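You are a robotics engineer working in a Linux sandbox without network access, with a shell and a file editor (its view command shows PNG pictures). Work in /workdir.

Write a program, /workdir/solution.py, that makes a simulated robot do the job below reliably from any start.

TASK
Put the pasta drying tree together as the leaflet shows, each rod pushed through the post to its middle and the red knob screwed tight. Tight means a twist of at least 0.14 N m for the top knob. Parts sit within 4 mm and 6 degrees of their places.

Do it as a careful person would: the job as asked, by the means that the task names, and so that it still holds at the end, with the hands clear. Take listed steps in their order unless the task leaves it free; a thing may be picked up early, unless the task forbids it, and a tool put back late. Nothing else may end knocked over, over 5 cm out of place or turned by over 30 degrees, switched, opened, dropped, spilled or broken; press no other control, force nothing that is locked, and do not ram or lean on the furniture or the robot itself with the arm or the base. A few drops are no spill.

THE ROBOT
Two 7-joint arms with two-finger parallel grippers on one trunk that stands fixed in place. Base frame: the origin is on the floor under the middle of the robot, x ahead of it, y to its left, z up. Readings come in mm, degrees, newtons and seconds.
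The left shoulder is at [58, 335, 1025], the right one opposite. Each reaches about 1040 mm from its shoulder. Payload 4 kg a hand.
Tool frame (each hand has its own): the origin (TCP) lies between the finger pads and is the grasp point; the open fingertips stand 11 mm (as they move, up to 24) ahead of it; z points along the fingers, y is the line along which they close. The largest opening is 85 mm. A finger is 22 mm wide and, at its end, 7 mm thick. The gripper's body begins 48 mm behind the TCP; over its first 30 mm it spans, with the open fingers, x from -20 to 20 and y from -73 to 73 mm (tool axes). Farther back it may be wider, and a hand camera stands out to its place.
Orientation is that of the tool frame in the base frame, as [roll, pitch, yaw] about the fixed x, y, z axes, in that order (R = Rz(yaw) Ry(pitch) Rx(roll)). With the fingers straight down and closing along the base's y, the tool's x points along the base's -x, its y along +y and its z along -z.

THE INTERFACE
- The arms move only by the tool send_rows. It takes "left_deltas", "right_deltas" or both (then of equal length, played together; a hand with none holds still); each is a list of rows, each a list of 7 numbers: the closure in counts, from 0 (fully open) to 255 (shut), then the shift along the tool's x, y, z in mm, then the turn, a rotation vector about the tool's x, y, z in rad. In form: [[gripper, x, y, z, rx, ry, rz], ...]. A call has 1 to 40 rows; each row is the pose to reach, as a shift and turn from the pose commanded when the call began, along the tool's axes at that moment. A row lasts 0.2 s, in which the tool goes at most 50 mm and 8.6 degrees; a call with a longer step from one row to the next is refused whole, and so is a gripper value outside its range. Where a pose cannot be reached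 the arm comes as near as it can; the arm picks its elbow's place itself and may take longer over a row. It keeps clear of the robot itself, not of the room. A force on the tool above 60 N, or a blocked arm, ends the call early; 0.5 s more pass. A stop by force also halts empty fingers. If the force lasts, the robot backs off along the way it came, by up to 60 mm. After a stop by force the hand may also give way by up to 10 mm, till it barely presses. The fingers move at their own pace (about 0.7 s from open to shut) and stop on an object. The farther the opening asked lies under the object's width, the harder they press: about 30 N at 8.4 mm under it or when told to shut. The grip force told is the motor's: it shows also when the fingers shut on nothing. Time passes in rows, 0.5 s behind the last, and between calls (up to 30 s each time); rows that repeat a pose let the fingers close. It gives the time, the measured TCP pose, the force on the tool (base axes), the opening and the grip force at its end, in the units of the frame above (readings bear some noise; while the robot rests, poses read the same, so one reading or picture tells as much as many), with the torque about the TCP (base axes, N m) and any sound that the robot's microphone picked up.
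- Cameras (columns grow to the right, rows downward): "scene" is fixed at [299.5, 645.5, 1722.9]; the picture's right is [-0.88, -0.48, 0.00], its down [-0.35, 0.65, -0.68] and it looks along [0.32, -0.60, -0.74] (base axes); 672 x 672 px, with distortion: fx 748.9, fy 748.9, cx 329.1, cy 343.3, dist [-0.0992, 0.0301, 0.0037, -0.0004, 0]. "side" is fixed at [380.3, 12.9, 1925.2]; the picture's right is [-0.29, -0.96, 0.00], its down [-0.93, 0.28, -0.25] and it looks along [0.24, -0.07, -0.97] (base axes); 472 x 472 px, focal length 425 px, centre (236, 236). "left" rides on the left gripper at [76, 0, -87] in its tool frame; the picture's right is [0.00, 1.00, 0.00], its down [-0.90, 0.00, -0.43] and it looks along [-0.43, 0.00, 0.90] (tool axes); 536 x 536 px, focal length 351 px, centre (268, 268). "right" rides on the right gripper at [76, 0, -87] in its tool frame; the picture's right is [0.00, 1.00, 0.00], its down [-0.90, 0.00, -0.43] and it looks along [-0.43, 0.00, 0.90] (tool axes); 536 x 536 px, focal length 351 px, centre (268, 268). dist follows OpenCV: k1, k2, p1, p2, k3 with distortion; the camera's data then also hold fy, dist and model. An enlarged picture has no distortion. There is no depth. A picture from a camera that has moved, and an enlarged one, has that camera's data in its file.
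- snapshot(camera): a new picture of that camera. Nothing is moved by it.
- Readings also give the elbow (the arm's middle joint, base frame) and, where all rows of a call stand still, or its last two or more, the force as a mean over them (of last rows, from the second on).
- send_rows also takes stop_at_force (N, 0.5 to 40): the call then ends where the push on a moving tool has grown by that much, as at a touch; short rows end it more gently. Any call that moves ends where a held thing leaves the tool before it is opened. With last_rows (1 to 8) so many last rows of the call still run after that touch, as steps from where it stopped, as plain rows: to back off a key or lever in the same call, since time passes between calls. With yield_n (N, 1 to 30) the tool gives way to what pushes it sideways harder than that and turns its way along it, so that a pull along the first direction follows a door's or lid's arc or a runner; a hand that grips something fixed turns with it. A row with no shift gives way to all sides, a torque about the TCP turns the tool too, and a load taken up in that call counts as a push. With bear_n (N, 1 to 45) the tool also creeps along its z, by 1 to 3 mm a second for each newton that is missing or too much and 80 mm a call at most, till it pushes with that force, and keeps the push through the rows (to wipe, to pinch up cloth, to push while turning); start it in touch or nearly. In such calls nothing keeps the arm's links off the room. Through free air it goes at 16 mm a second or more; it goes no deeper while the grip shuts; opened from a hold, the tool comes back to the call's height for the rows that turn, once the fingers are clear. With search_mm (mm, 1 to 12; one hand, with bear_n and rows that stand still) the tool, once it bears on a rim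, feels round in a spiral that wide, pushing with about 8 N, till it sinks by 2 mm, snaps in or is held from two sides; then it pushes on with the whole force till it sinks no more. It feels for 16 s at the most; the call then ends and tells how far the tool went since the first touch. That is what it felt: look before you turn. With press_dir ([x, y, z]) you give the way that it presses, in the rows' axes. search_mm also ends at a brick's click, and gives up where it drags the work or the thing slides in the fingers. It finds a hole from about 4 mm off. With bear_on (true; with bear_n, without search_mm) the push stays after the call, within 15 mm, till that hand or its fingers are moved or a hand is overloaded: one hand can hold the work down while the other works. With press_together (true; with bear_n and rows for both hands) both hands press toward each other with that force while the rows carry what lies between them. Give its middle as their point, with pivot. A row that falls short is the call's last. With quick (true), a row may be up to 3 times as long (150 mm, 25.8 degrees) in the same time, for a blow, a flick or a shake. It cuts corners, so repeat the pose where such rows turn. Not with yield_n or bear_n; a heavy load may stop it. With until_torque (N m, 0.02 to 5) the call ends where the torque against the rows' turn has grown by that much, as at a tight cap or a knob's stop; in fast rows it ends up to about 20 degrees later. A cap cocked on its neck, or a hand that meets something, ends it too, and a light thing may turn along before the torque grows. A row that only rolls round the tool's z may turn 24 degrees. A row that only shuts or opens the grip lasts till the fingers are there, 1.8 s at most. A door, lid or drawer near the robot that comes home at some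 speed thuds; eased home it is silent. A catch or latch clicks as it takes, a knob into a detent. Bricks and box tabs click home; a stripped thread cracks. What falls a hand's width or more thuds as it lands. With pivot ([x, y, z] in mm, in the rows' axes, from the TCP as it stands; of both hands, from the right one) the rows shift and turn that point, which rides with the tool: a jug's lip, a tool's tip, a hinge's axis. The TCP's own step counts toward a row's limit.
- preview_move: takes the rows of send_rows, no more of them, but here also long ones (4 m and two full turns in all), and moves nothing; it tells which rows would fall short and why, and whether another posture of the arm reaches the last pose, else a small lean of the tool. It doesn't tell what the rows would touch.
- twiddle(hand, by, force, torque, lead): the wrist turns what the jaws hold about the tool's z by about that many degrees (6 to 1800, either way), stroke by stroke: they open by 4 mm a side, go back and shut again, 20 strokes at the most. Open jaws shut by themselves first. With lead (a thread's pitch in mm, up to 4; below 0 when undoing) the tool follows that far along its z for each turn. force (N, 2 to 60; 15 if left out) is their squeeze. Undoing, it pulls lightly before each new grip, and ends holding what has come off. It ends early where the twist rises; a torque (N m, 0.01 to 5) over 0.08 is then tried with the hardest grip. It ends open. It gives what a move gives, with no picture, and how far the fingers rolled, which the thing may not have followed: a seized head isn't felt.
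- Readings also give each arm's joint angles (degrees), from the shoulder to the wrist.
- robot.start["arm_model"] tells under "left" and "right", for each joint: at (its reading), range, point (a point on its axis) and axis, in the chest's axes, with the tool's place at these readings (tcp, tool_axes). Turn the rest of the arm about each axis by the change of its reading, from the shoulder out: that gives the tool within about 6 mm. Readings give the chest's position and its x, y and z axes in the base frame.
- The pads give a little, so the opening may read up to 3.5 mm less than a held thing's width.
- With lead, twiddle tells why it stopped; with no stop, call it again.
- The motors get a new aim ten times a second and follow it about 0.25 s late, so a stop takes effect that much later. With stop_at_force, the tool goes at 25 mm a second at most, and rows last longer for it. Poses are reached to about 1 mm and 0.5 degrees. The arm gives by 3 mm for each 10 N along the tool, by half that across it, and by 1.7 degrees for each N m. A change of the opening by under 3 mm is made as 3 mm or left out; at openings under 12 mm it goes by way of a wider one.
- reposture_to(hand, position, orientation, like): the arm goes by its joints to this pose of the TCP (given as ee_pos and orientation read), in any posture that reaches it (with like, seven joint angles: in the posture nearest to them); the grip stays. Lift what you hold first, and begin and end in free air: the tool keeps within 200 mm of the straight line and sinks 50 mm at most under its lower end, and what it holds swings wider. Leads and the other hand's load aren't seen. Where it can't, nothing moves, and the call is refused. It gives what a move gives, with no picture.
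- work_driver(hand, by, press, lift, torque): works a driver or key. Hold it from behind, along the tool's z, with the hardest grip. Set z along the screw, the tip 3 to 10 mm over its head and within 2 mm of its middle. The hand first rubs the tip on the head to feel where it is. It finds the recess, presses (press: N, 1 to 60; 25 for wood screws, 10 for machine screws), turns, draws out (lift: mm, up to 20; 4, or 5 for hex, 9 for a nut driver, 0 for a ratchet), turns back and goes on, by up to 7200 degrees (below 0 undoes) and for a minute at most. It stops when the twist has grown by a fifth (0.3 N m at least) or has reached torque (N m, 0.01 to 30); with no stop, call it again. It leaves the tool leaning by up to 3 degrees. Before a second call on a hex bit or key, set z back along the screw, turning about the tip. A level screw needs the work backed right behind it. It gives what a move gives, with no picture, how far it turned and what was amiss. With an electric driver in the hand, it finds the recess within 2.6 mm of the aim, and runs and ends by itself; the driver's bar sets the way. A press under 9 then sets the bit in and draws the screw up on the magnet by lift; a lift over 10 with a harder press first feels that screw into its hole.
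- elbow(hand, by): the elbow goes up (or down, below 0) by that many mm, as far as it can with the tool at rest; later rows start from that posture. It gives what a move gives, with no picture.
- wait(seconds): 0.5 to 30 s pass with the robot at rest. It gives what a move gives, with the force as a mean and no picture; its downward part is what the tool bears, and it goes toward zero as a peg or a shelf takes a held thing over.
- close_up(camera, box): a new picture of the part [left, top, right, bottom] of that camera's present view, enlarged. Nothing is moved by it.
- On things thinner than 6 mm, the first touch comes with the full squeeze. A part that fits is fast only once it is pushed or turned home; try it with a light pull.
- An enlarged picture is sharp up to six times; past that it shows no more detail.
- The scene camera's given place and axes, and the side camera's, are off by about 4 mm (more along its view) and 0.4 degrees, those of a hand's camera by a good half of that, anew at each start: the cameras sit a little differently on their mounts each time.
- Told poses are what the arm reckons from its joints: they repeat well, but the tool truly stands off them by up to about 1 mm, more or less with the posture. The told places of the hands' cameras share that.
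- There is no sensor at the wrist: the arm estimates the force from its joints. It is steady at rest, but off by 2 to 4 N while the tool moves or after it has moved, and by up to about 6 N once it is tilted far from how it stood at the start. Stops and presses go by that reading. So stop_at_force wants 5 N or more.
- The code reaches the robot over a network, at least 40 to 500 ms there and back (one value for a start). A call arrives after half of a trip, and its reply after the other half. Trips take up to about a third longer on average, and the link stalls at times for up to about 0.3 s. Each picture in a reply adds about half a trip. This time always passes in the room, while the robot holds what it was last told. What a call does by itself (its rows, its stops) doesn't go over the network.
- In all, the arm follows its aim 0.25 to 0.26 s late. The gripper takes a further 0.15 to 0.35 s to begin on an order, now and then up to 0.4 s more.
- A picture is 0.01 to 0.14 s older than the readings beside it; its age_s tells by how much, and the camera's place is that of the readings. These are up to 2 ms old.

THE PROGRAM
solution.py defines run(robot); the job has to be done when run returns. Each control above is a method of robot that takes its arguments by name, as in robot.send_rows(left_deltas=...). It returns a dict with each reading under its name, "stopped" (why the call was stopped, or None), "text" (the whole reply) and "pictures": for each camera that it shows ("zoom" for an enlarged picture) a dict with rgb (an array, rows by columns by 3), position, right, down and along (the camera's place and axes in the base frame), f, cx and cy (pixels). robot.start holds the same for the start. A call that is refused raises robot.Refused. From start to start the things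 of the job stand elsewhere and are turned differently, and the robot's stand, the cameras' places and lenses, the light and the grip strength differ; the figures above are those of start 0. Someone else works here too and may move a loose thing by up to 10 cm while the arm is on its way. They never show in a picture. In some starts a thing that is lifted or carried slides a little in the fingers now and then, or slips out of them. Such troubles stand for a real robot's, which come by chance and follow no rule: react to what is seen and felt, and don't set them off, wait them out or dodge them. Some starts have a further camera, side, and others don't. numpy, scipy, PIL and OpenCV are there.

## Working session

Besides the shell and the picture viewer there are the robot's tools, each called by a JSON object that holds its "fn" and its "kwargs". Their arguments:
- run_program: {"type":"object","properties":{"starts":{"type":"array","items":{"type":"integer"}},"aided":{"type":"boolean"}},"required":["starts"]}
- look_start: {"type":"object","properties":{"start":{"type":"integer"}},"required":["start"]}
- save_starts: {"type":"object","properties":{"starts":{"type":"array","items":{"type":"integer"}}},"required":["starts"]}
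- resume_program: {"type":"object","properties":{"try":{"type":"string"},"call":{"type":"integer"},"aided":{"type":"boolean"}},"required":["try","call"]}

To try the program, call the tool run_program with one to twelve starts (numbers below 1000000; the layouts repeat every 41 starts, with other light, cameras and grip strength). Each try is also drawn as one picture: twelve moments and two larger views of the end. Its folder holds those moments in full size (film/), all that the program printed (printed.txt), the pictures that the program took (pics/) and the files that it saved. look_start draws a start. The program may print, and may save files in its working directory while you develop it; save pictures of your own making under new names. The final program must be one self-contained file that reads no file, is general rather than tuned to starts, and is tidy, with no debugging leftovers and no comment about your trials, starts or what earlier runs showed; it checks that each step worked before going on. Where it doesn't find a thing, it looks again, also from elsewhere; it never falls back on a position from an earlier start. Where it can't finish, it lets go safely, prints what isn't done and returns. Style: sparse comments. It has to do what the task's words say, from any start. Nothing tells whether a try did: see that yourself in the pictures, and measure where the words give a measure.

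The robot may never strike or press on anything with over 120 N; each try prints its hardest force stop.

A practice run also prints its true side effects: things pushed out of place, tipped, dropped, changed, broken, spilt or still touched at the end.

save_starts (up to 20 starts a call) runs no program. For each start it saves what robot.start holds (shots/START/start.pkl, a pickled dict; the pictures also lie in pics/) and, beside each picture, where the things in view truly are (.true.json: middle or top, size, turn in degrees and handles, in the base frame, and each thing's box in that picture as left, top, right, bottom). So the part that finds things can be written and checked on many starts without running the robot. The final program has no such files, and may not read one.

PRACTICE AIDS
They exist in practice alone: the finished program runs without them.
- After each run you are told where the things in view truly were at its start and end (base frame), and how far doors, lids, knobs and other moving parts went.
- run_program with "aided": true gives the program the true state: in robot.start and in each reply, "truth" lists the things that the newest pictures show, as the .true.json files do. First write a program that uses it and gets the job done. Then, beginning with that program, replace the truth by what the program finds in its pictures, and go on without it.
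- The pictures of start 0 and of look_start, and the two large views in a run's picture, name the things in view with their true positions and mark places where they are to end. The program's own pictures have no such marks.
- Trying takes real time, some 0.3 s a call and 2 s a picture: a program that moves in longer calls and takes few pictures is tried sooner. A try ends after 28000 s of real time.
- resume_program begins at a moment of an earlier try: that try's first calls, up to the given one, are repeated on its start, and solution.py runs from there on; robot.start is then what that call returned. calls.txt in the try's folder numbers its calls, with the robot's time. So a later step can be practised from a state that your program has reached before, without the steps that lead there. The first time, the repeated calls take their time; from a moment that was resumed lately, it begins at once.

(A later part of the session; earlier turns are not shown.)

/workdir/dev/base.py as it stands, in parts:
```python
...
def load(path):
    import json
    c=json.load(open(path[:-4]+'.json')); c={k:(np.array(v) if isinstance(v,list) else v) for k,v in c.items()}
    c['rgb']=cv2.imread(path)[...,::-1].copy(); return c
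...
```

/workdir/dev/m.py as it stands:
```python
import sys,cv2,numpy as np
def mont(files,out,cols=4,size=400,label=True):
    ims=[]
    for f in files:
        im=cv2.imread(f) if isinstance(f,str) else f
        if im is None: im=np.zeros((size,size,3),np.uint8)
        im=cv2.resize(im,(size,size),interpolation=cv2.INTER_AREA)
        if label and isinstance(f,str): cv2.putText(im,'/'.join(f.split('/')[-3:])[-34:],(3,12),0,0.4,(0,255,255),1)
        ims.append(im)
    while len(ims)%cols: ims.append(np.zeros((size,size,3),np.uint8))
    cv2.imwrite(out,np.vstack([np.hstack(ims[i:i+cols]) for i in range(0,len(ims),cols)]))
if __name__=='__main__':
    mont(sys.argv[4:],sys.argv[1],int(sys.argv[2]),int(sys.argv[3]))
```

```bash
cd /workdir && cat src/g_job.py
```

```text
# ---------------------------------------------------------------- the job

ENTRY = ROD_HALF + POST_HALF
CENTRED = 1.8
TWIST = 0.3


class Job(Scene):
    def __init__(self, robot):
        super().__init__(robot)
        self.standing = False
        self.offsets = []
        self.calibrated = []

    def hole(self, i):
        return self.post.pose @ frame(HOLES[i] * UP, hole_axis(i))

    def seat(self):
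        return shifted(self.foot.pose, -SOCKET_DEPTH * UP)

    def top(self):
        return apply(self.post.pose if self.standing else self.seat(), POST_LENGTH * UP)

    def straighten(self):
        """Takes the post to stand upright in the foot, with its rods in it."""
        self.post.pose = self.seat()
        for i, rod in enumerate(self.fitted):
            rod.pose = along(self.hole(i), self.offsets[i])

    def follow_post(self):
        self.foot.pose = squared_up(pose(np.r_[self.post.pose[:2, 3], self.foot.middle[2]], self.post.pose[:3, :3]),
                                    self.post.pose)

    def knob_is_on(self):
        return bool(self.standing and self.knob and tilt(self.knob.pose) < 15
                    and np.linalg.norm(self.knob.pose[:3, 3] - self.top() - 4 * UP) < 9)

    def nearer_arm(self, place):
        return min(self.arms, key=lambda arm: np.linalg.norm(place - arm.shoulder))

    # Looking round

    def pictures(self, sights):
        views = []
        for arm, place, course, elevation, distance in sights:
            try:
                self.watch(arm, np.array([place]), course, elevation, distance, self.parts() + self.boards)
                views.append(self.look(arm, things=[self.post] + self.fitted if self.standing else []))
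            except NoWay:
                continue
        return views

    def lookouts(self):
        """Rounds of views: over each board, then round the foot, then far out."""
        centre = self.foot.middle if self.foot else np.array([700, 0, TABLE + FOOT_HEIGHT])
        places = [centre + 260 * arm.side * Y for arm in self.arms]
        if len(self.boards) == 2:
            places = sorted((.85 * board.middle + .15 * centre + 20 * UP for board in self.boards), key=lambda p: -p[1])
        yield [(arm, place, course * arm.side, elevation, 490) for arm, place in zip(self.arms, places)
               for course, elevation in ((0, 72), (-50, 57))]
        yield [(arm, centre + 60 * arm.side * Y, course * arm.side, elevation, 440) for arm in self.arms
               for course, elevation in ((-70, 50), (-20, 60))]
        yield [(arm, place + 280 * arm.side * Y + 40 * X, course * arm.side, 58, 520)
               for arm, place in zip(self.arms, places) for course in (35, -5)]

    def prepare(self):
        """Finds the foot and the boards, and sets both cameras right by the foot."""
        views = []
        for arm in self.arms:
            self.travel(arm, nudged(arm.goal, (0, 0, 0, 0, 0, -arm.read('joint angles')[6] * SIGNS[arm.name][6])))
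        for sights in self.lookouts():
            views += self.pictures(sights)
            self.foot = find_foot(views)
            if self.foot:
                break
        else:
            raise Trouble("the foot isn't to be seen")
        self.boards = find_boards(views, self.foot)
        behind = max([self.foot.middle[0] + 200] + [board.corners()[:, 0].max() + 20 for board in self.boards])
        leaflet = block(pose(self.foot.middle * Y), (behind, -330, 0), (behind + 300, 330, TABLE + 290))
        self.unseen = self.unseen[:1] + [leaflet]
        for arm in self.arms:
            views = []
            for course, elevation, distance, roll in ((-65, 48, 320, 0), (-25, 68, 320, -80), (-15, 55, 270, 0)):
                self.watch(arm, self.foot.corners()[1::2], course * arm.side, elevation, distance, [self.foot],
                           roll=roll * arm.side)
                views.append(self.look(arm, self.foot.corners()))
            calibrate(views, self.foot)
        self.survey()
        self.unseen = [leaflet]

    def survey(self, rounds=1):
        """Finds anew where everything is, from more and more sides while something is missing."""
        views = []
        for n, sights in enumerate(self.lookouts(), 1):
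            views += self.pictures(sights)
            if n >= rounds and len(views) > 1 and self.identify(views):
                return

    def identify(self, views):
        if not shown_twice(refit(views, self.foot, 6, 3), .55):
            foot = find_foot(views)
            if not foot:
                return False
            self.foot.pose = squared_up(foot.pose, self.foot.pose)
        boards = find_boards(views, self.foot)
        self.boards = boards if len(boards) >= len(self.boards) else self.boards
        if self.standing:
            self.straighten()
            self.notice_rod(views)
        elif not self.notice_post(views):
            self.post = find_post(views)
        wanted = 8 - len(self.fitted)
        heights = [TABLE + 29] + [TABLE + 100] * (len(views) > 4 and self.standing)
        self.loose = find_rods(views, self.fitted, heights)[:wanted] if wanted else []
        for part in self.loose + [self.post] * bool(self.post and not self.standing):
            part.settle()
        self.locate_knob(views)
        return self.post and self.knob and len(self.loose) == wanted

    def notice_post(self, views):
        """Whether the post stands in the foot, and which way round."""
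        fits = []
        for quarter in (0, 90):
            post = Post(nudged(self.seat(), (0, 0, 0, 0, 0, quarter)))
            for view in views:
                view.screens = [(thing, box) for thing, box in view.screens if thing is not self.post]
            sweep(views, post, post.pose, (0, 4, 1), (1, 4, 1), (2, 6, 1))
            shares = polish(views, (post, post.pose, (1.5, 1.5, 2, .5, .5, 1)), slack=1)[0]
            if np.sort(shares)[-min(len(views), 2)] > .55 and abs(post.pose[2, 3] - self.seat()[2, 3]) < 3.5:
                fits.append((shares.sum(), post))
        if fits:
            self.post, self.standing = max(fits, key=lambda fit: fit[0])[1], True
            self.follow_post()
            self.straighten()
        return self.standing

    def notice_rod(self, views):
        """Takes note of a rod that was left part way in the next hole."""
        if len(self.fitted) < 8:
            hole = self.hole(len(self.fitted))
            rod = Rod(hole)
            if slide(views, rod, ENTRY) > .8 and shown_twice(
                    polish(views, (rod, hole, (1, 1, 2, 1, 1, 0)), slack=1)[0]) and shown_twice(
                    [ridge(view, rod) for view in views], .5):
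                self.fitted.append(rod)
                self.offsets.append((rod.middle - hole[:3, 3]) @ hole[:3, 2])

    def locate_knob(self, views):
        spots = [place for place in red_spots(views)
                 if place[2] < TABLE + 75 or np.linalg.norm((place - self.foot.middle)[:2]) < 60]
        if self.knob and any(np.linalg.norm(place - self.knob.middle) < 9 for place in spots):
            return
        self.knob, tried = None, []
        for place in spots:
            if len(tried) < 3 and not self.knob and all(np.linalg.norm(place - old) > 25 for old in tried):
                tried.append(place)
                self.knob = self.examine_knob(place)

    def examine_knob(self, place):
        points = Knob(pose(place - Knob.centre * UP)).corners()
        near, views = self.nearer_arm(place), []
        for arm, swing in ((near, 45), (near, -45), (near, 0), (self.other(near), 0)):
            try:
                self.watch(arm, points, bearing(place - arm.shoulder) + swing, 38, 270, self.boards)
            except NoWay:
                continue
            views.append(self.look(arm, points))
            knob = orient_knob(views, place) if len(views) > 2 else None
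            if knob:
                knob.settle()
                return knob
        return None

    # Handling

    def plan_for(self, kind, spots, leads, extra=()):
        """A plan for a part of this kind. One that can't be taken as it lies is first laid out anew."""
        for _ in range(4):
            parts = [part for part in [self.post, self.knob] + self.loose if isinstance(part, kind)]
            if not parts:
                raise Trouble(f'no {kind.name} is to be seen')
            plan = self.choose(parts, spots, leads, extra=extra)
            if plan:
                return plan
            self.lay_out(parts[0], spots, leads, extra)
        raise Trouble(f"the {kind.name} can't be taken the right way")

    def rests(self, part):
        """Frames in which a part can rest in a free place on a board."""
        things = [box for board in self.boards for box in board.blocks()[1:]]
        things += [box for thing in self.parts() if thing is not part for box in thing.blocks()]
        knob = isinstance(part, Knob)
        places = []
        for board, x, y in itertools.product(self.boards, (-110, -50, 0, 110) if knob else (0,), (-95, -80, 0, 80)):
            place, way = apply(board.pose, (x, y, 0)), board.pose[:3, 0] * np.sign(board.pose[0, 0])
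            room = clearance([frame(place + part.width / 2 * UP - part.centre * way, way)],
                             skin(part.blocks(pose())), things)[0]
            if room > 12:
                places.append((min(room, 40) + min(np.linalg.norm(place - self.foot.middle), 200) - place[0] / 3,
                               place, way))
        places = sorted(places, key=lambda place: -place[0])[:2]
        if knob:
            yield from (pose(place) for _, place, _ in places)
        for (_, place, way), swing in itertools.product(places, (180, 150, -150, 120, -120, 0, 30, -30) if knob else (0,)):
            axis = turn(UP, swing) @ way
            yield frame(place + part.width / 2 * UP - part.centre * axis, axis)

    def lay_out(self, part, spots, leads, extra):
        for rest in self.rests(part):
            plan = self.choose([part], [rest], [40 * UP])
            if plan and self.choose([type(part)(rest)], spots, leads, extra=extra):
                self.bring(plan)
                self.set_down(plan.arm, plan.place)
                self.knob = None if part is self.knob else self.knob
                return self.survey()
        raise Trouble(f'the {part.name} lies out of reach')

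    def attend(self, plan, points, elevation, distance, skip):
        """Has the other hand's camera watch from the side."""
        helper, across = self.other(plan.arm), plan.place[:3, 1]
        course = bearing(across * np.sign(across @ (points.mean(0) - helper.shoulder)))
        self.watch(helper, points, course, elevation, distance, skip, placed(plan.place, plan.arm.hand()))

    def gauge(self, arm, base, points):
        """Measures the held part and what it goes into together, through both cameras."""
        part = arm.held
        if base is self.post:
            self.straighten()
        views = [self.look(self.other(arm), points), self.look(arm, points)]
        pads = apply(inv(part.pose), along(arm.pose, 12)[:3, 3])[2]
        jaws = frame(apply(part.pose, pads * UP), part.axis, np.cross(arm.pose[:3, 1], part.axis))
        sweep(views, base, base.pose, (0, 9, 1), (1, 9, 1), (5, 3, 1), blur=1.3)
        if isinstance(part, Rod):
            sweep(views[:1], part, jaws, (0, 10, 1), (4, 14, .4), blur=1.3)
            slide(views[:1], part, 40)
        else:
            sweep(views[:1], part, jaws, (0, 12, 1.5), (2, 18, 1.5), (4, 14, .7) if part is self.post else (4, 36, 4),
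                  blur=1.3)
        wobble = 2 if part is self.knob else .4
        shares = polish(views, (base, base.pose, (2, 2, .5, .4, .4, 1) if base is self.post else (2, 2, .3, 0, 0, 1)),
                        (part, jaws, (3, .4, 3, wobble, 4, .6)), slack=1)
        if shares[:, 0].min() < .4:
            raise Trouble(f"the {(base, part)[shares[:, 0].argmin()].name} isn't where it should be")
        arm.grip = inv(arm.pose) @ part.pose
        if base is self.post:
            self.follow_post()

    def inspect(self, arm, points):
        """A picture of the standing tree, with the post fitted to it."""
        self.straighten()
        view = self.look(arm, points)
        sweep([view], self.post, frame(self.post.middle, UP, view.eye - self.post.middle), (1, 9, .7))
        if polish([view], (self.post, self.post.pose, (1.5, 1.5, .5, .3, .3, 1)))[0, 0] < .4:
            raise Trouble("the post isn't where it should be")
        self.follow_post()
        return view

    # The steps

    def ready_knob(self):
        """Sees to it that the knob can still be taken, right way up, once the rods stand over it."""
        tree = [block(self.seat(), -reach + low * UP, reach + high * UP) for reach, low, high in (
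            (POST_HALF * (X + Y), 0, POST_LENGTH), (ROD_HALF * X + ROD_RADIUS * Y, HOLES[0] - 5, HOLES[-1] + 5),
            (ROD_HALF * Y + ROD_RADIUS * X, HOLES[0] - 5, HOLES[-1] + 5))]
        if not self.knob_is_on():
            self.plan_for(Knob, [pose(self.top() + 7 * UP)], [35 * UP], tree)

    def stand_post(self):
        if self.standing:
            return
        plan = self.plan_for(Post, [self.seat()], [(SOCKET_DEPTH + 35) * UP])
        arm, post = plan.arm, plan.part
        self.bring(plan)
        points = np.vstack([self.foot.corners()[1::2], apply(post.pose, [0 * UP, 90 * UP])])
        self.attend(plan, points, 32, 320, [self.foot, post])
        for attempt in range(5):
            self.gauge(arm, self.foot, points)
            seat = squared_up(self.seat(), post.pose)
            above = arm.carrying(shifted(seat, (SOCKET_DEPTH + 4) * UP))
            arm.go(above, step=10)
            if attempt:
                arm.feel(arm.carrying(shifted(seat, -3 * UP)), 8, 2)
                if post.pose[2, 3] < seat[2, 3] + 3:
                    break
                arm.go(above, step=10)
        else:
            raise Trouble("the post doesn't go into the foot")
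        self.release(arm)
        if not self.notice_post([self.look(self.other(arm), post.corners(), [self.foot])]):
            raise Trouble("the post doesn't stand in the foot")

    def thread_rod(self, i):
        self.straighten()
        ways = Rod(self.hole(i)).frames()
        plan = self.plan_for(Rod, ways, [-(ENTRY + 35) * way[:3, 2] for way in ways])
        arm, rod = plan.arm, plan.part
        self.bring(plan)
        near_hole = apply(self.post.pose, np.clip(HOLES[i] + np.array([-50, 0, 50]), 30, POST_LENGTH)[:, None] * UP)
        self.attend(plan, np.vstack([near_hole, apply(rod.pose, [s * ROD_HALF * UP for s in (-1, .5, 1)]),
                                     apply(plan.place @ plan.grip, [s * ROD_HALF * UP for s in (-1, 1)])]),
                    22, 370, [self.post, rod])
        for _ in range(9):
            self.gauge(arm, self.post, np.vstack([near_hole, rod.corners()]))
            hole = self.hole(i)
            hole = frame(hole[:3, 3], hole[:3, 2] * np.sign(hole[:3, 2] @ rod.axis), rod.pose[:3, 0])
            short = (hole[:3, 3] - rod.middle) @ hole[:3, 2]
            if abs(short) < 1:
                break
            if short < ENTRY - 6:
                arm.feel(arm.carrying(hole), 8, 5)
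            elif short < ENTRY + 4:
                arm.go(arm.carrying(along(hole, -ENTRY - 25)), step=10)
            else:
                arm.go(arm.carrying(along(hole, -ENTRY - 5)), step=12)
                if arm.feel(arm.carrying(along(hole, 14 - ENTRY)), 6, 2):
                    arm.go(arm.carrying(along(hole, -ENTRY - 25)), step=10)
        else:
            raise Trouble(f"rod {i + 1} doesn't go through the post")
        self.loose.remove(rod)
        self.fitted.append(rod)
        self.offsets.append(0.0)
        self.release(arm)
        self.measure_rods(self.other(arm), [i])

    def measure_rods(self, arm, indices):
        view = self.inspect(arm, np.vstack([Rod(self.hole(i)).corners() for i in indices]))
        for i in indices:
            rod, hole = self.fitted[i], self.hole(i)
            rod.pose = hole
            sweep([view], rod, hole, (0, 2, .5), (4, 2, .25))
            if slide([view], rod, 50 + abs(self.offsets[i])) < .35 or polish(
                    [view], (rod, rod.pose, (.5, .2, 2, .2, .5, 0)))[0, 0] < .4:
                raise Trouble(f"rod {i + 1} isn't to be seen in the post")
            self.offsets[i] = (rod.middle - hole[:3, 3]) @ hole[:3, 2]

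    def review_rods(self, indices):
        """Measures parallel rods from the side."""
        points = np.vstack([self.fitted[i].corners() for i in indices])
        across = np.cross(self.fitted[indices[0]].axis, UP)
        course = bearing(across * np.sign(across[0]))
        arm = self.arms[int(course > 0)]
        self.watch(arm, points, course, 20, 370, [self.post] + self.fitted)
        self.measure_rods(arm, indices)

    def centre_rod(self, i):
        for _ in range(4):
            if abs(self.offsets[i]) < CENTRED:
                return
            self.straighten()
            rod, plans = self.fitted[i], []
            for way in rod.frames():
                shift = self.hole(i)[:3, 3] - rod.middle
                for hold, arm in itertools.product(Rod.pushes, self.arms):
                    plans += [Plan(cost, arm, rod, hold, grip, tool, shifted(tool, shift), shift) for cost, grip, tool, _
                              in self.usable(arm, hold, Rod, [way], self.obstacles(rod), [shift])]
            if not plans:
                break
            plan = min(plans, key=lambda plan: plan.cost - plan.hold.height / 10)
            plan.arm.opening = rod.opening
            self.travel(plan.arm, along(plan.pick, -STANDOFF), plan.pick, plan.place)
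            self.close_on(plan.arm, rod, plan.pick)
            plan.arm.source = None
            plan.arm.feel(plan.place, 10, 3)
            self.release(plan.arm)
            self.review_rods([i])
        raise Trouble(f"rod {i + 1} can't be brought to its middle")

    def fit_rod(self, i):
        if len(self.fitted) == i:
            self.thread_rod(i)
        self.centre_rod(i)

    def check_rods(self):
        for first in (0, 1):
            self.review_rods(range(first, 8, 2))
        for i in range(8):
            self.centre_rod(i)

    def around_top(self):
        return self.top() + list(itertools.product((-22, 22), (-22, 22), (-35, 70)))

    def place_knob(self):
        self.straighten()
        plan = self.plan_for(Knob, [pose(self.top() + 7 * UP)], [35 * UP])
        arm, knob = plan.arm, plan.part
        self.bring(plan)
        self.attend(plan, self.around_top(), 14, 270, [self.post, knob] + self.fitted)
        for attempt in range(5):
            self.gauge(arm, self.post, self.around_top())
            seat = frame(self.top(), self.post.axis, knob.pose[:3, 0])
            above = arm.carrying(along(seat, STUD + 4))
            arm.go(above, step=10)
            if attempt:
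                arm.feel(arm.carrying(along(seat, 5)), 5, 1)
                if knob.pose[2, 3] < seat[2, 3] + STUD - 2.5:
                    break
                arm.go(above, step=10)
        else:
            raise Trouble("the knob doesn't go onto the stud")
        self.release(arm)
        self.knob_gap(self.other(arm))

    def knob_gap(self, arm):
        """How far the knob stands over the post."""
        view = self.inspect(arm, self.around_top())
        self.knob.pose = frame(self.top() + 4 * UP, self.post.axis)
        sweep([view], self.knob, self.knob.pose, (2, 10, .5))
        if polish([view], (self.knob, self.knob.pose, (.4, .4, 3, 2, 2, 0)))[0, 0] < .5 or not self.knob_is_on():
            self.knob = None
            raise Trouble("the knob isn't on the stud")
        return (self.knob.pose[:3, 3] - self.top()) @ self.post.axis

    def widest_stroke(self):
        """The arm that can turn the knob farthest in one go, and the courses between which it can."""
        hand, blocks, strokes = skin(hand_blocks(Knob.opening)), self.obstacles(self.knob), []
        courses = np.arange(120, -121, -10)
        for arm, hold in itertools.product(self.arms, Knob.holds[:2]):
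            tools = [pose(self.top()) @ gripping(hold, course) for course in courses]
            comfort = np.array([arm.comfort(T) for T in tools]) * (clearance(tools, hand, blocks) > 3)
            for a, b in itertools.combinations(range(len(courses)), 2):
                if b - a < 11 and comfort[a:b + 1].min() > 5:
                    ease = min(comfort[a:b + 1].min(), 25) - abs(courses[[a, b]].mean() + 25 * arm.side) / 5
                    strokes.append((courses[a] - courses[b] + ease + hold.pitch, arm, hold, courses[a], courses[b]))
        if not strokes:
            raise Trouble("the knob can't be turned")
        return max(strokes, key=lambda stroke: stroke[0])[1:]

    def screw_knob(self):
        arm, hold, first, last = self.widest_stroke()
        helper = self.other(arm)

        def tools(start, end, step, gap):
            courses = np.linspace(start, end, int(abs(start - end) / step) + 2)
            return [pose(self.top() + gap * UP) @ gripping(hold, course) for course in courses]
        swept = [box for T in tools(first, last, 30, 4) for box in placed(T, hand_blocks(Knob.opening))]
        self.watch(helper, self.around_top(), last - 50 if arm.side < 0 else first + 50, 14, 300,
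                   [self.post, self.knob] + self.fitted, swept)
        gap = self.knob_gap(helper)
        arm.opening = Knob.opening
        arc = tools(first, last, 15, gap)
        self.travel(arm, along(arc[0], -STANDOFF), *arc)
        arm.go(along(arc[0], -35))
        arm.exit = along(arm.goal, 35 - STANDOFF)
        if arm.feel(arc[0], 8):
            raise Trouble('the hand met something on its way to the knob')
        course, stalls = first, 0
        for n in range(60):
            arm.jaws(0)
            if not arm.grips(self.knob):
                raise Trouble("the knob isn't between the fingers")
            stopped = arm.play(tools(first, last, 7 if gap > 1 else 3, gap)[1:], until_torque=TWIST)
            course = first + wrap(bearing(arm.pose[:3, 2]) - first)
            arm.jaws(Knob.opening - 4)
            arm.exit = along(arm.goal, -STANDOFF)
            gap = max(gap - THREAD * (first - course) / 360, 0)
            if stopped or n % 8 == 5:
                gap = self.knob_gap(helper)
            stalls = stalls + 1 if stopped and gap < .9 else 0
            if stalls == 2:
                return self.leave(arm)
            arm.play(tools(course, first, 8, gap)[1:])
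        raise Trouble("the knob doesn't come tight")

    def fit_knob(self):
        if not self.knob_is_on():
            self.place_knob()
        self.screw_knob()

    def clear_hands(self):
        for arm in self.arms:
            self.travel(arm, arm.rest)

    def let_go(self):
        """Puts down what a hand still holds and takes the hands out of the work."""
        for arm in self.arms:
            part = arm.held
            if part and not arm.grips(part):
                arm.held = None
                self.knob = None if part is self.knob else self.knob
                self.loose = [rod for rod in self.loose if rod is not part]
            if arm.held and arm.source is not None:
                self.leave(arm)
                self.travel(arm, shifted(arm.source @ inv(arm.grip), 40 * UP))
                self.set_down(arm, arm.source @ inv(arm.grip))
            elif arm.held:
                self.release(arm)
            elif arm.opening == 0:
                arm.jaws((part or Knob).opening)
            self.leave(arm)


def run(robot):
    job = Job(robot)
    steps = [('find the parts', job.prepare), ('get the knob ready', job.ready_knob), ('stand the post', job.stand_post)]
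    steps += [(f'fit rod {i + 1}', partial(job.fit_rod, i)) for i in range(8)]
    steps += [('screw the knob on', job.fit_knob), ('check the rods', job.check_rods), ('clear the hands', job.clear_hands)]
    for n, (name, step) in enumerate(steps):
        for attempt in range(7):
            try:
                if attempt:
                    job.let_go()
                if attempt and n:
                    job.survey(1 + attempt // 3)
                step()
                break
            except (Trouble, robot.Refused) as trouble:
                print(f'{name}: {trouble}')
        else:
            try:
                job.let_go()
                job.clear_hands()
            except (Trouble, robot.Refused) as trouble:
                print(trouble)
            print('Not done:', ', '.join(name for name, _ in steps[n:]))
            return
    print('The tree is put together.')
```

```bash
cd /workdir && cat dev/debug.py dev/build.sh; sed -n 225,240p runs/023_start3/calls.txt | cut -c1-400
```

```text
# ---- dev hooks
import time as _t, traceback as _tb, json as _json
np.set_printoptions(precision=1, suppress=True, linewidth=200)
_LOG = open('log.txt', 'w')
_TRUTH = {}
_N = [0]
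def log(*a):
    print(*a, file=_LOG, flush=True)
def _draw(v, parts, tag):
    im = v.rgb[..., ::-1].astype(np.uint8).copy()
    for part in parts:
        if part is not None:
            p, n = v.edges(part, part.pose)
            for u in v.project(apply(part.pose, p)):
                cv2.circle(im, tuple((u * 16).astype(int).tolist()), 12, (0, 255, 0), -1, cv2.LINE_AA, 4)
    _N[0] += 1
    cv2.imwrite(f'v{_N[0]:03d}_{tag}.jpg', im)
def _err(part):
    name, c = {Foot: ('marble foot', -15), Post: ('drilled post', 131), Rod: ('drying rod', 0), Knob: ('top knob', 20)}[type(part)]
    ts = _TRUTH.get(name)
    if not ts: return ''
    return min((apply(part.pose, c * UP) - t['centre'] for t in ts), key=np.linalg.norm)
class _Spy:
    def __init__(s, r): s.r = r; s.start = r.start; s.Refused = r.Refused; s.calls = 0; s.time = 0
    def __getattr__(s, k):
        f = getattr(s.r, k)
        def g(**kw):
            s.calls += 1
            try: rep = f(**kw)
            except s.Refused as e:
                log('  REFUSED', k, e); raise
            s.time = rep.get('time', s.time)
            if rep.get('truth'):
                _TRUTH.clear()
                for t in rep['truth']: _TRUTH.setdefault(t['name'], []).append(t)
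            if k == 'preview_move':
                if 'fall short' in rep['text']: log('  preview', s.calls, rep['text'][:200].replace('\n', ' '))
            else:
                extra = [l for l in rep['text'].split('\n') if l and not l.startswith(('time', 'left_', 'right_', 'chest', 'left joints', 'right joints'))] if k not in ('snapshot', 'close_up') else []
                h = kw.get('hand') or ('left' if 'left_deltas' in kw else 'right')
                if extra or k == 'reposture_to' or 'until_torque' in kw or 'stop_at_force' in kw:
                    log(f'  {s.calls} {k[:4]} {h[0]}', rep.get(h + '_ee_pos'), 'F', rep.get(h + '_wrist_force'), 'M', rep.get(h + '_ft_torque'), rep.get(h + '_finger_gap'), np.round(rep.get(h + '_joint angles', [])).astype(int), ' '.join(extra)[:160])
            return rep
        return g
_views = []
def _wrap(cls, name, after=None):
    f = getattr(cls, name)
    def g(self, *a, **k):
        t0 = _t.process_time(); n = len(_views)
        try: r = f(self, *a, **k)
        except Trouble as e:
            log(f'!! {name} call {self.robot.calls} t={self.robot.time}: {e}')
            if after and name in ('gauge', 'grasp', 'measure_rods', 'knob_gap'): after(self, None, _views[n:], *a)
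            raise
        except Exception:
            log(_tb.format_exc()); raise
        log(f'{name} call {self.robot.calls} t={self.robot.time} cpu {_t.process_time() - t0:.1f}', after(self, r, _views[n:], *a) if after else '')
        return r
    setattr(cls, name, g)
_look = Scene.look
def look(self, *a, **k):
    v = _look(self, *a, **k); _views.append(v)
    if len(_views) > 30: _views[-31] = None
    return v
Scene.look = look
_pol = polish
_SH = [None]
def polish(*a, **k):
    _SH[0] = r = _pol(*a, **k); return r
def _sh(): return np.round(100 * _SH[0]).astype(int).tolist()
def _gauge(self, r, vs, arm, base, pts):
    for v in vs: _draw(v, [base, arm.held], 'gauge')
    return f'{_sh()} base {_err(base)} held {_err(arm.held)} grip {twist_between(self._grip, arm.grip)} basetilt {tilt(base.pose):.1f}'
def _grasp(self, r, vs, plan):
    self._grip = plan.grip
    for v in vs: _draw(v, [plan.part], 'grasp')
    return f'{_sh()} {_err(plan.part)} gap {plan.arm.gap}'
def _plan(self, p, vs, *a):
    return p and f'{p.arm.name} {p.hold} cost {p.cost:.0f} at {p.part.middle} pick {bearing(p.pick[:3,2]):.0f}/{np.degrees(-np.arcsin(p.pick[2,2])):.0f} place {bearing(p.place[:3,2]):.0f}/{np.degrees(-np.arcsin(p.place[2,2])):.0f} roll {np.degrees(np.arcsin(p.place[2,1])):.0f}'
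def _ident(self, r, vs, views):
    for v in views: _draw(v, self.parts() + self.boards, 'survey')
    for v in vs: _draw(v, [self.knob], 'knob')
    return f'{bool(r)} foot {self.foot.middle} {bearing(self.foot.pose[:3,0]):.0f} post {self.post and self.post.middle} standing {self.standing} loose {len(self.loose)} odd {[r.middle for r in self.loose if abs(r.middle[2]-769)>.1]} fitted {len(self.fitted)} knob {self.knob and (self.knob.middle, round(tilt(self.knob.pose)), _err(self.knob))}'
def _meas(self, r, vs, arm, idx):
    for v in vs: _draw(v, [self.post] + [self.fitted[i] for i in idx], 'rods')
    return f'{_sh()} {np.array(self.offsets)} {[_err(self.fitted[i]) for i in idx]}'
def _gap(self, r, vs, arm):
    for v in vs: _draw(v, [self.post, self.knob], 'gap')
    return f'{_sh()} {r} {[(t["centre"], t["yaw"]) for t in _TRUTH.get("top knob", []) + _TRUTH.get("drilled post", [])]}'
def _watch(self, r, vs, arm, pts, course, *a):
    z = (arm.pose @ CAMERA)[:3, 2]
    return f'{arm.name} wanted {course:.0f} got {bearing(z):.0f}/{-np.degrees(np.arcsin(z[2])) - 11:.0f} q {np.round(arm.read("joint angles")).astype(int)}'
_wrap(Job, 'gauge', _gauge); _wrap(Scene, 'grasp', _grasp); _wrap(Job, 'plan_for', _plan); _wrap(Job, 'identify', _ident)
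_wrap(Job, 'measure_rods', _meas); _wrap(Job, 'knob_gap', _gap); _wrap(Scene, 'watch', _watch)
_wrap(Job, 'widest_stroke', lambda s, r, v: (r[0].name, *r[1:]))
for _n in ('prepare', 'stand_post', 'thread_rod', 'place_knob', 'screw_knob', 'lay_out', 'let_go', 'check_rods'): _wrap(Job, _n)
for _n in ('make_way', 'draw_back', 'unwind'): _wrap(Scene, _n, lambda s, r, v, arm, *a: f'{arm.name} {r}')
_run = run
def run(robot):
    spy = _Spy(robot); _run(spy); print('time', spy.time, 'calls', spy.calls, 'cpu', round(_t.process_time()))
#!/bin/bash
cd /workdir
python3 - "$@" <<'P'
import glob,sys
s='\n\n'.join(open(f).read() for f in sorted(glob.glob('src/[a-z]_*.py')))
for extra in sys.argv[1:]: s+=open(f'dev/{extra}.py').read()
compile(s,'solution.py','exec'); open('solution.py','w').write(s); print(len(s.split('\n')),'lines')
P
225 323.3 s send_rows
226 325.9 s send_rows
227 325.9 s close_up
228 326.0 s close_up
229 332.7 s send_rows
230 332.8 s close_up
231 332.8 s close_up
232 334.8 s send_rows
233 334.9 s close_up
234 334.9 s close_up
235 338.9 s send_rows
236 339.0 s preview_move
237 343.1 s send_rows
238 343.9 s send_rows
239 344.0 s preview_move
240 347.9 s send_rows
```

View /workdir/runs/023_start3/film.png

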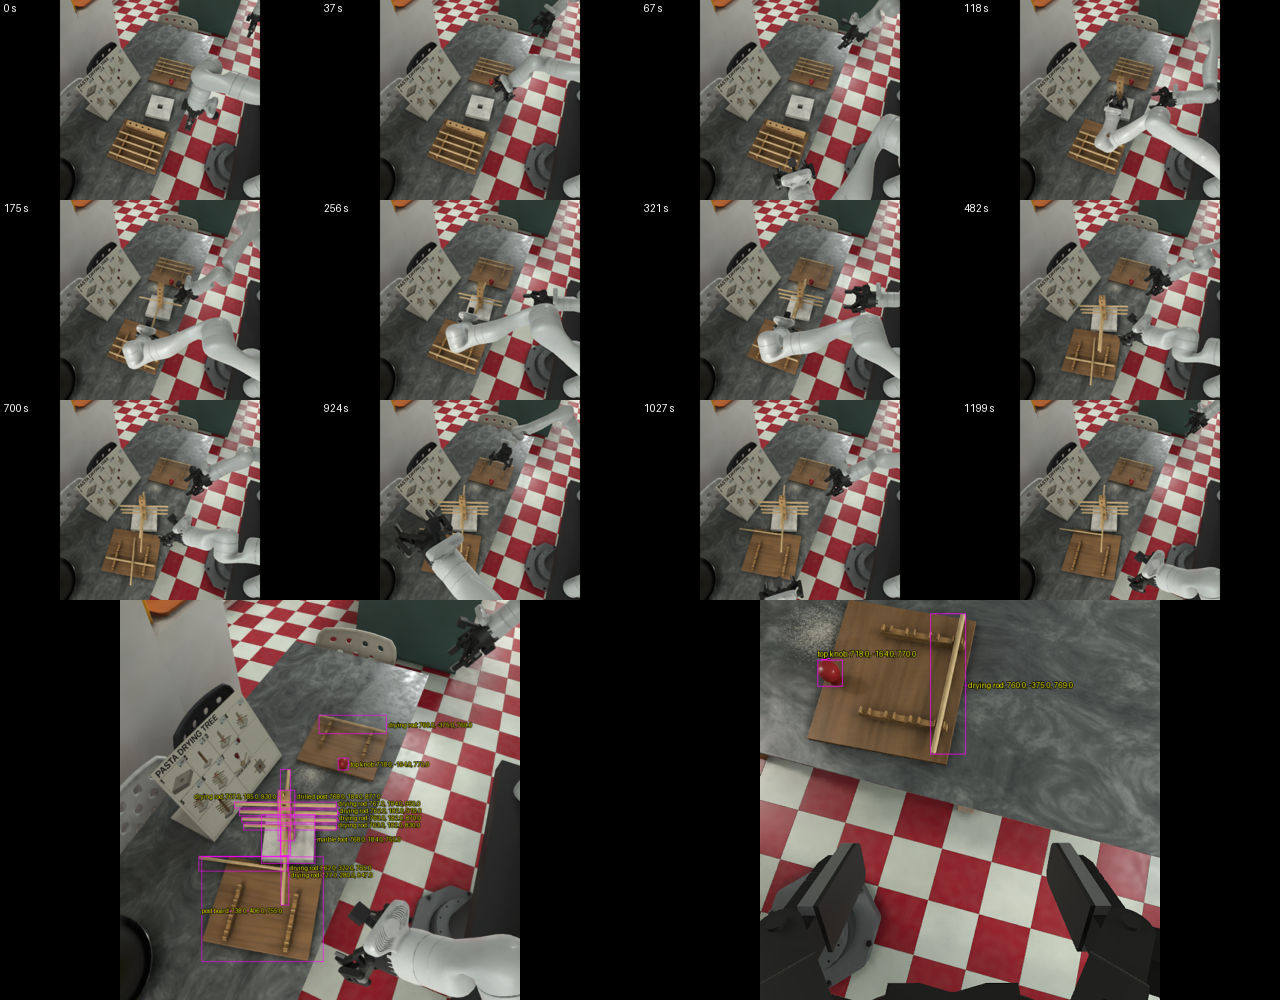

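```bash
cd /workdir && python3 dev/m.py /tmp/a.png 3 500 runs/023_start3/v06[2-7]_gauge.jpg
```

```text
(no output)
```

View /tmp/a.png

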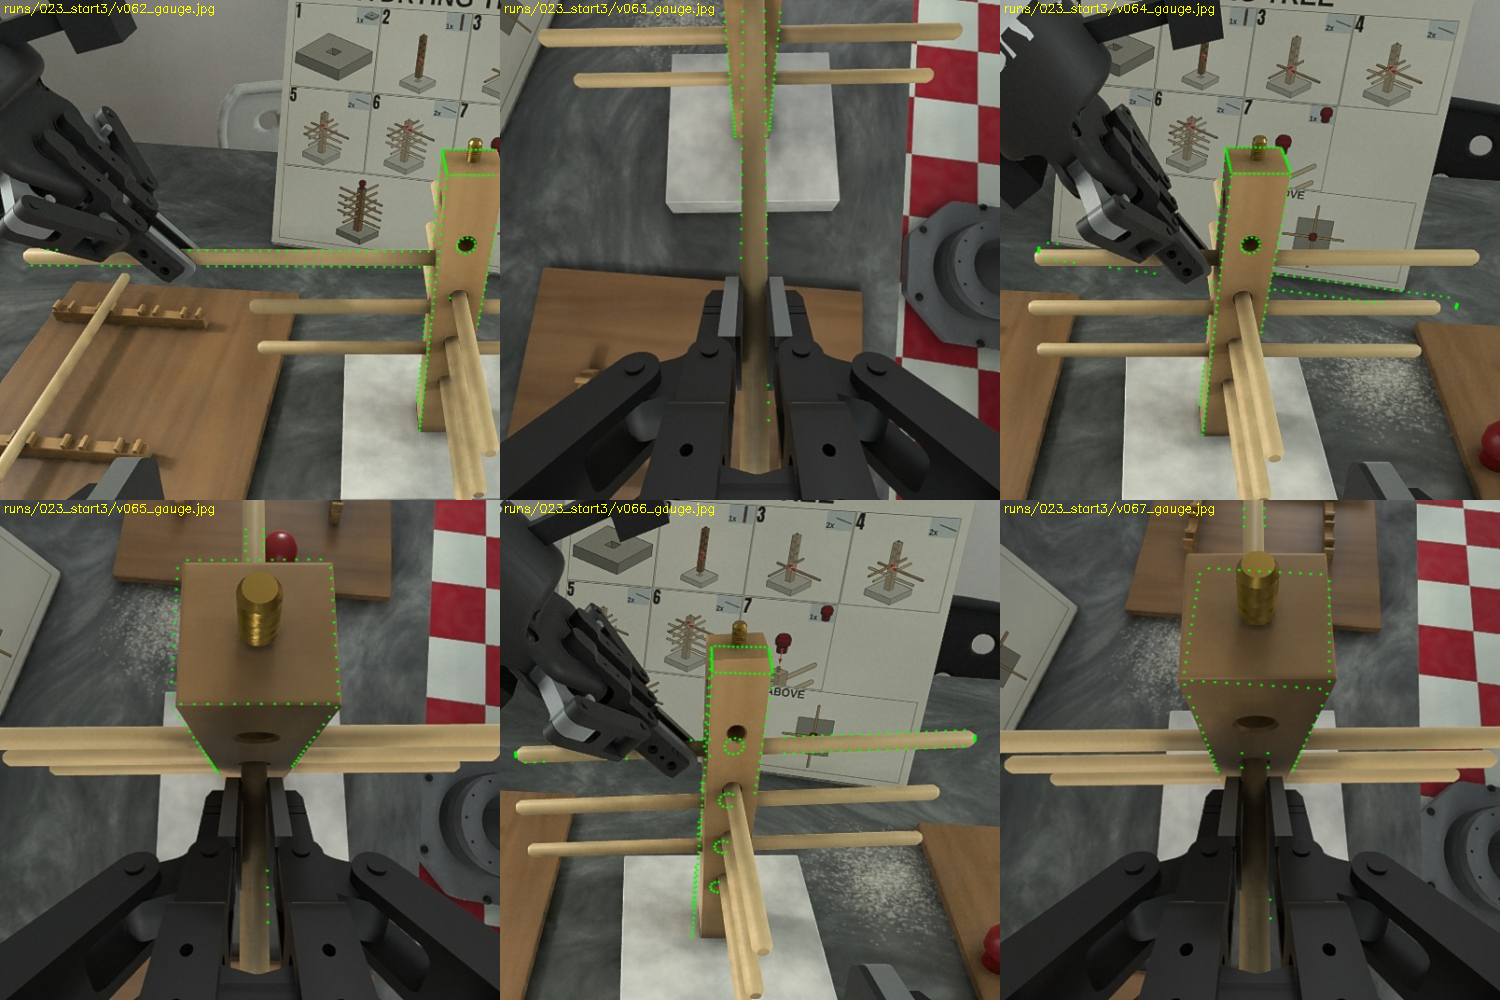

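```bash
cd /workdir && ls runs/023_start3/pics | head -12; ls runs/023_start3/pics | wc -l; du -sh runs/023_start3; cat runs/023_start3/pics/$(ls runs/023_start3/pics | grep json | sed -n 40p) | head -c 1500; echo; python3 -c "
import json,glob
f=sorted(glob.glob('shots/7/pics/*scene*.true.json'))[0]
for t in json.load(open(f)) if isinstance(json.load(open(f)),list) else json.load(open(f))['things']: print(t)
" | cut -c1-300 | head -20; cat dev/off.py; df -h /workdir | tail -1
```

```text
000_left.json
000_left.png
000_right.json
000_right.png
000_scene.json
000_scene.png
000_side.json
000_side.png
009_left.json
009_left.png
013_left.json
013_left.png
390
91M	runs/023_start3
{"position": [683.4, 252.6, 974.8], "right": [-0.9875, -0.1576, -0.0008], "down": [-0.1536, 0.9637, -0.2187], "along": [0.0352, -0.2159, -0.9758], "f": 352.6, "cx": 268.5, "cy": 268.0, "age_s": 0.029}
{'name': 'marble foot', 'centre': [719.0, 58.0, 755.0], 'size': [160.0, 160.0, 30.0], 'yaw': -34.0, 'tilt': 0, 'foot_top_z': [740.0, 770.0], 'box': [296, 284, 400, 378]}
{'name': 'drilled post', 'centre': [688.0, 245.0, 766.0], 'size': [32.0, 32.0, 262.0], 'yaw': -88.0, 'tilt': 90, 'foot_top_z': [750.0, 782.0], 'box': [259, 373, 384, 443]}
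{'name': 'drying rod', 'centre': [680.0, 448.0, 769.0], 'size': [10.0, 10.0, 280.0], 'yaw': -88.0, 'tilt': 90, 'foot_top_z': [764.0, 774.0], 'box': [201, 467, 342, 539]}
{'name': 'drying rod', 'centre': [682.0, 403.0, 769.0], 'size': [10.0, 10.0, 280.0], 'yaw': -88.0, 'tilt': 90, 'foot_top_z': [764.0, 774.0], 'box': [213, 446, 352, 515]}
{'name': 'drying rod', 'centre': [683.0, 358.0, 769.0], 'size': [10.0, 10.0, 280.0], 'yaw': -88.0, 'tilt': 90, 'foot_top_z': [764.0, 774.0], 'box': [225, 424, 362, 492]}
{'name': 'drying rod', 'centre': [685.0, 313.0, 769.0], 'size': [10.0, 10.0, 280.0], 'yaw': -88.0, 'tilt': 90, 'foot_top_z': [764.0, 774.0], 'box': [237, 405, 372, 469]}
{'name': 'drying rod', 'centre': [698.0, -354.0, 769.0], 'size': [10.0, 10.0, 280.0], 'yaw': -82.0, 'tilt': 90, 'foot_top_z': [764.0, 774.0], 'box': [374, 188, 485, 219]}
{'name': 'drying rod', 'centre': [691.0, -310.0, 769.0], 'size': [10.0, 10.0, 280.0], 'yaw': -82.0, 'tilt': 90, 'foot_top_z': [764.0, 774.0], 'box': [369, 200, 482, 232]}
{'name': 'drying rod', 'centre': [685.0, -265.0, 769.0], 'size': [10.0, 10.0, 280.0], 'yaw': -82.0, 'tilt': 90, 'foot_top_z': [764.0, 774.0], 'box': [364, 213, 478, 246]}
{'name': 'drying rod', 'centre': [678.0, -221.0, 769.0], 'size': [10.0, 10.0, 280.0], 'yaw': -82.0, 'tilt': 90, 'foot_top_z': [764.0, 774.0], 'box': [358, 226, 475, 260]}
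{'name': 'top knob', 'centre': [772.0, -72.0, 758.0], 'size': [36.0, 36.0, 40.0], 'yaw': -149.0, 'tilt': 87, 'foot_top_z': [736.0, 780.0], 'box': [343, 266, 360, 285]}
{'name': 'rod board', 'centre': [683.0, -250.0, 755.0], 'size': [260.0, 300.0, 30.0], 'yaw': -82.0, 'tilt': 0, 'foot_top_z': [740.0, 770.0], 'box': [341, 188, 489, 300]}
{'name': 'post board', 'centre': [684.0, 343.0, 755.0], 'size': [260.0, 300.0, 30.0], 'yaw': -88.0, 'tilt': 0, 'foot_top_z': [740.0, 770.0], 'box': [192, 368, 396, 555]}
import json,glob,os,sys,time
for f in sorted(glob.glob('/workdir/src/[a-z]_*.py')): exec(compile(open(f).read(),f,'exec'))
from m import mont
np.set_printoptions(precision=2,suppress=True,linewidth=170)
class FA:
    def __init__(s,name): s.name=name; s.mount=np.eye(4); s.pose=np.eye(4)
    def blocks(s): return placed(s.pose,hand_blocks(85))
def pic(path):
    c=json.load(open(path[:-4]+'.json')); c={k:(np.array(v) if isinstance(v,list) else v) for k,v in c.items()}
    c['rgb']=cv2.imread(path)[...,::-1].copy(); return c
def views(run):
    log=json.load(open(run+'/log.json')); P=[pic(p) for p in sorted(glob.glob(run+'/pics/*.png')) if '/000_' not in p]
    arms={n:FA(n) for n in('left','right')}; out=[]; T=[]
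    for e in log:
        p=min(P,key=lambda p:np.abs(p['position']-e['pos']).sum()+abs(p['f']-e['f'])); a=arms[e['arm']]; a.pose=np.array(e['pose'])
        v=View(p,a,[a]); v.tag=e['tag']; out.append(v)
        for t in e['truth']:
            if not any(u['name']==t['name'] and u['centre']==t['centre'] for u in T): T.append(t)
    return out,T
def draw(v,parts,k=1):
    im=cv2.resize(v.rgb[...,::-1].astype(np.uint8),None,fx=k,fy=k,interpolation=cv2.INTER_CUBIC)
    for part in parts:
        if part is None: continue
        p,n=v.edges(part,part.pose)
        for u in v.project(apply(part.pose,p)): cv2.circle(im,tuple((((u+.5)*k-.5)*16).astype(int).tolist()),12,(0,255,0),-1,cv2.LINE_AA,4)
    return im
/dev/vda        252G  2.1G   80G   3% /
```

```bash
cd /workdir && ls runs/023_start3/v*_rods.jpg | sed -n 6,14p; python3 dev/m.py /tmp/a.png 3 480 $(ls runs/023_start3/v*_rods.jpg | sed -n '7p;8p;9p;12p;16p;19p'); grep measure_rods runs/023_start3/log.txt | tail -9 | cut -c1-200
```

```text
runs/023_start3/v080_rods.jpg
runs/023_start3/v089_rods.jpg
runs/023_start3/v090_rods.jpg
runs/023_start3/v091_rods.jpg
runs/023_start3/v092_rods.jpg
runs/023_start3/v101_rods.jpg
runs/023_start3/v102_rods.jpg
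runs/023_start3/v103_rods.jpg
runs/023_start3/v104_rods.jpg
measure_rods call 406 t=632.4 cpu 0.1 [[82]] [ 0.5 -0.3 -0.8 -0.8  0.2 13.6] [array([-0. , 14.6, 20.8])]
measure_rods call 417 t=644.2 cpu 0.1 [[89]] [ 0.5 -0.3 -0.8 -0.8  0.2 13.7] [array([-0.2, 15.1, 20.8])]
measure_rods call 452 t=715.7 cpu 0.1 [[88]] [ 0.5 -0.3 -0.8 -0.8  0.2 13.8] [array([ 0.2, 15.7, 21.1])]
measure_rods call 463 t=727.1 cpu 0.1 [[91]] [ 0.5 -0.3 -0.8 -0.8  0.2 13.6] [array([ 10. , -20.2,   1. ])]
measure_rods call 474 t=738.9 cpu 0.1 [[94]] [ 0.5 -0.3 -0.8 -0.8  0.2 25.4] [array([ 2.2, -0.8,  0.6])]
measure_rods call 485 t=750.4 cpu 0.2 [[95]] [ 0.5 -0.3 -0.8 -0.8  0.2 15.7] [array([ 3.4, -1.1,  0.9])]
measure_rods call 541 t=856.4 cpu 0.2 [[89]] [ 0.5 -0.3 -0.8 -0.8  0.2  9. ] [array([1.9, 0.8, 0.9])]
measure_rods call 552 t=867.3 cpu 0.1 [[91]] [ 0.5 -0.3 -0.8 -0.8  0.2  1.6] [array([2. , 1.8, 1.3])]
measure_rods call 580 t=913.8 cpu 0.1 [[92]] [ 0.5 -0.3 -0.8 -0.8  0.2  1.6  0.5] [array([1.4, 1.1, 0.5])]
```

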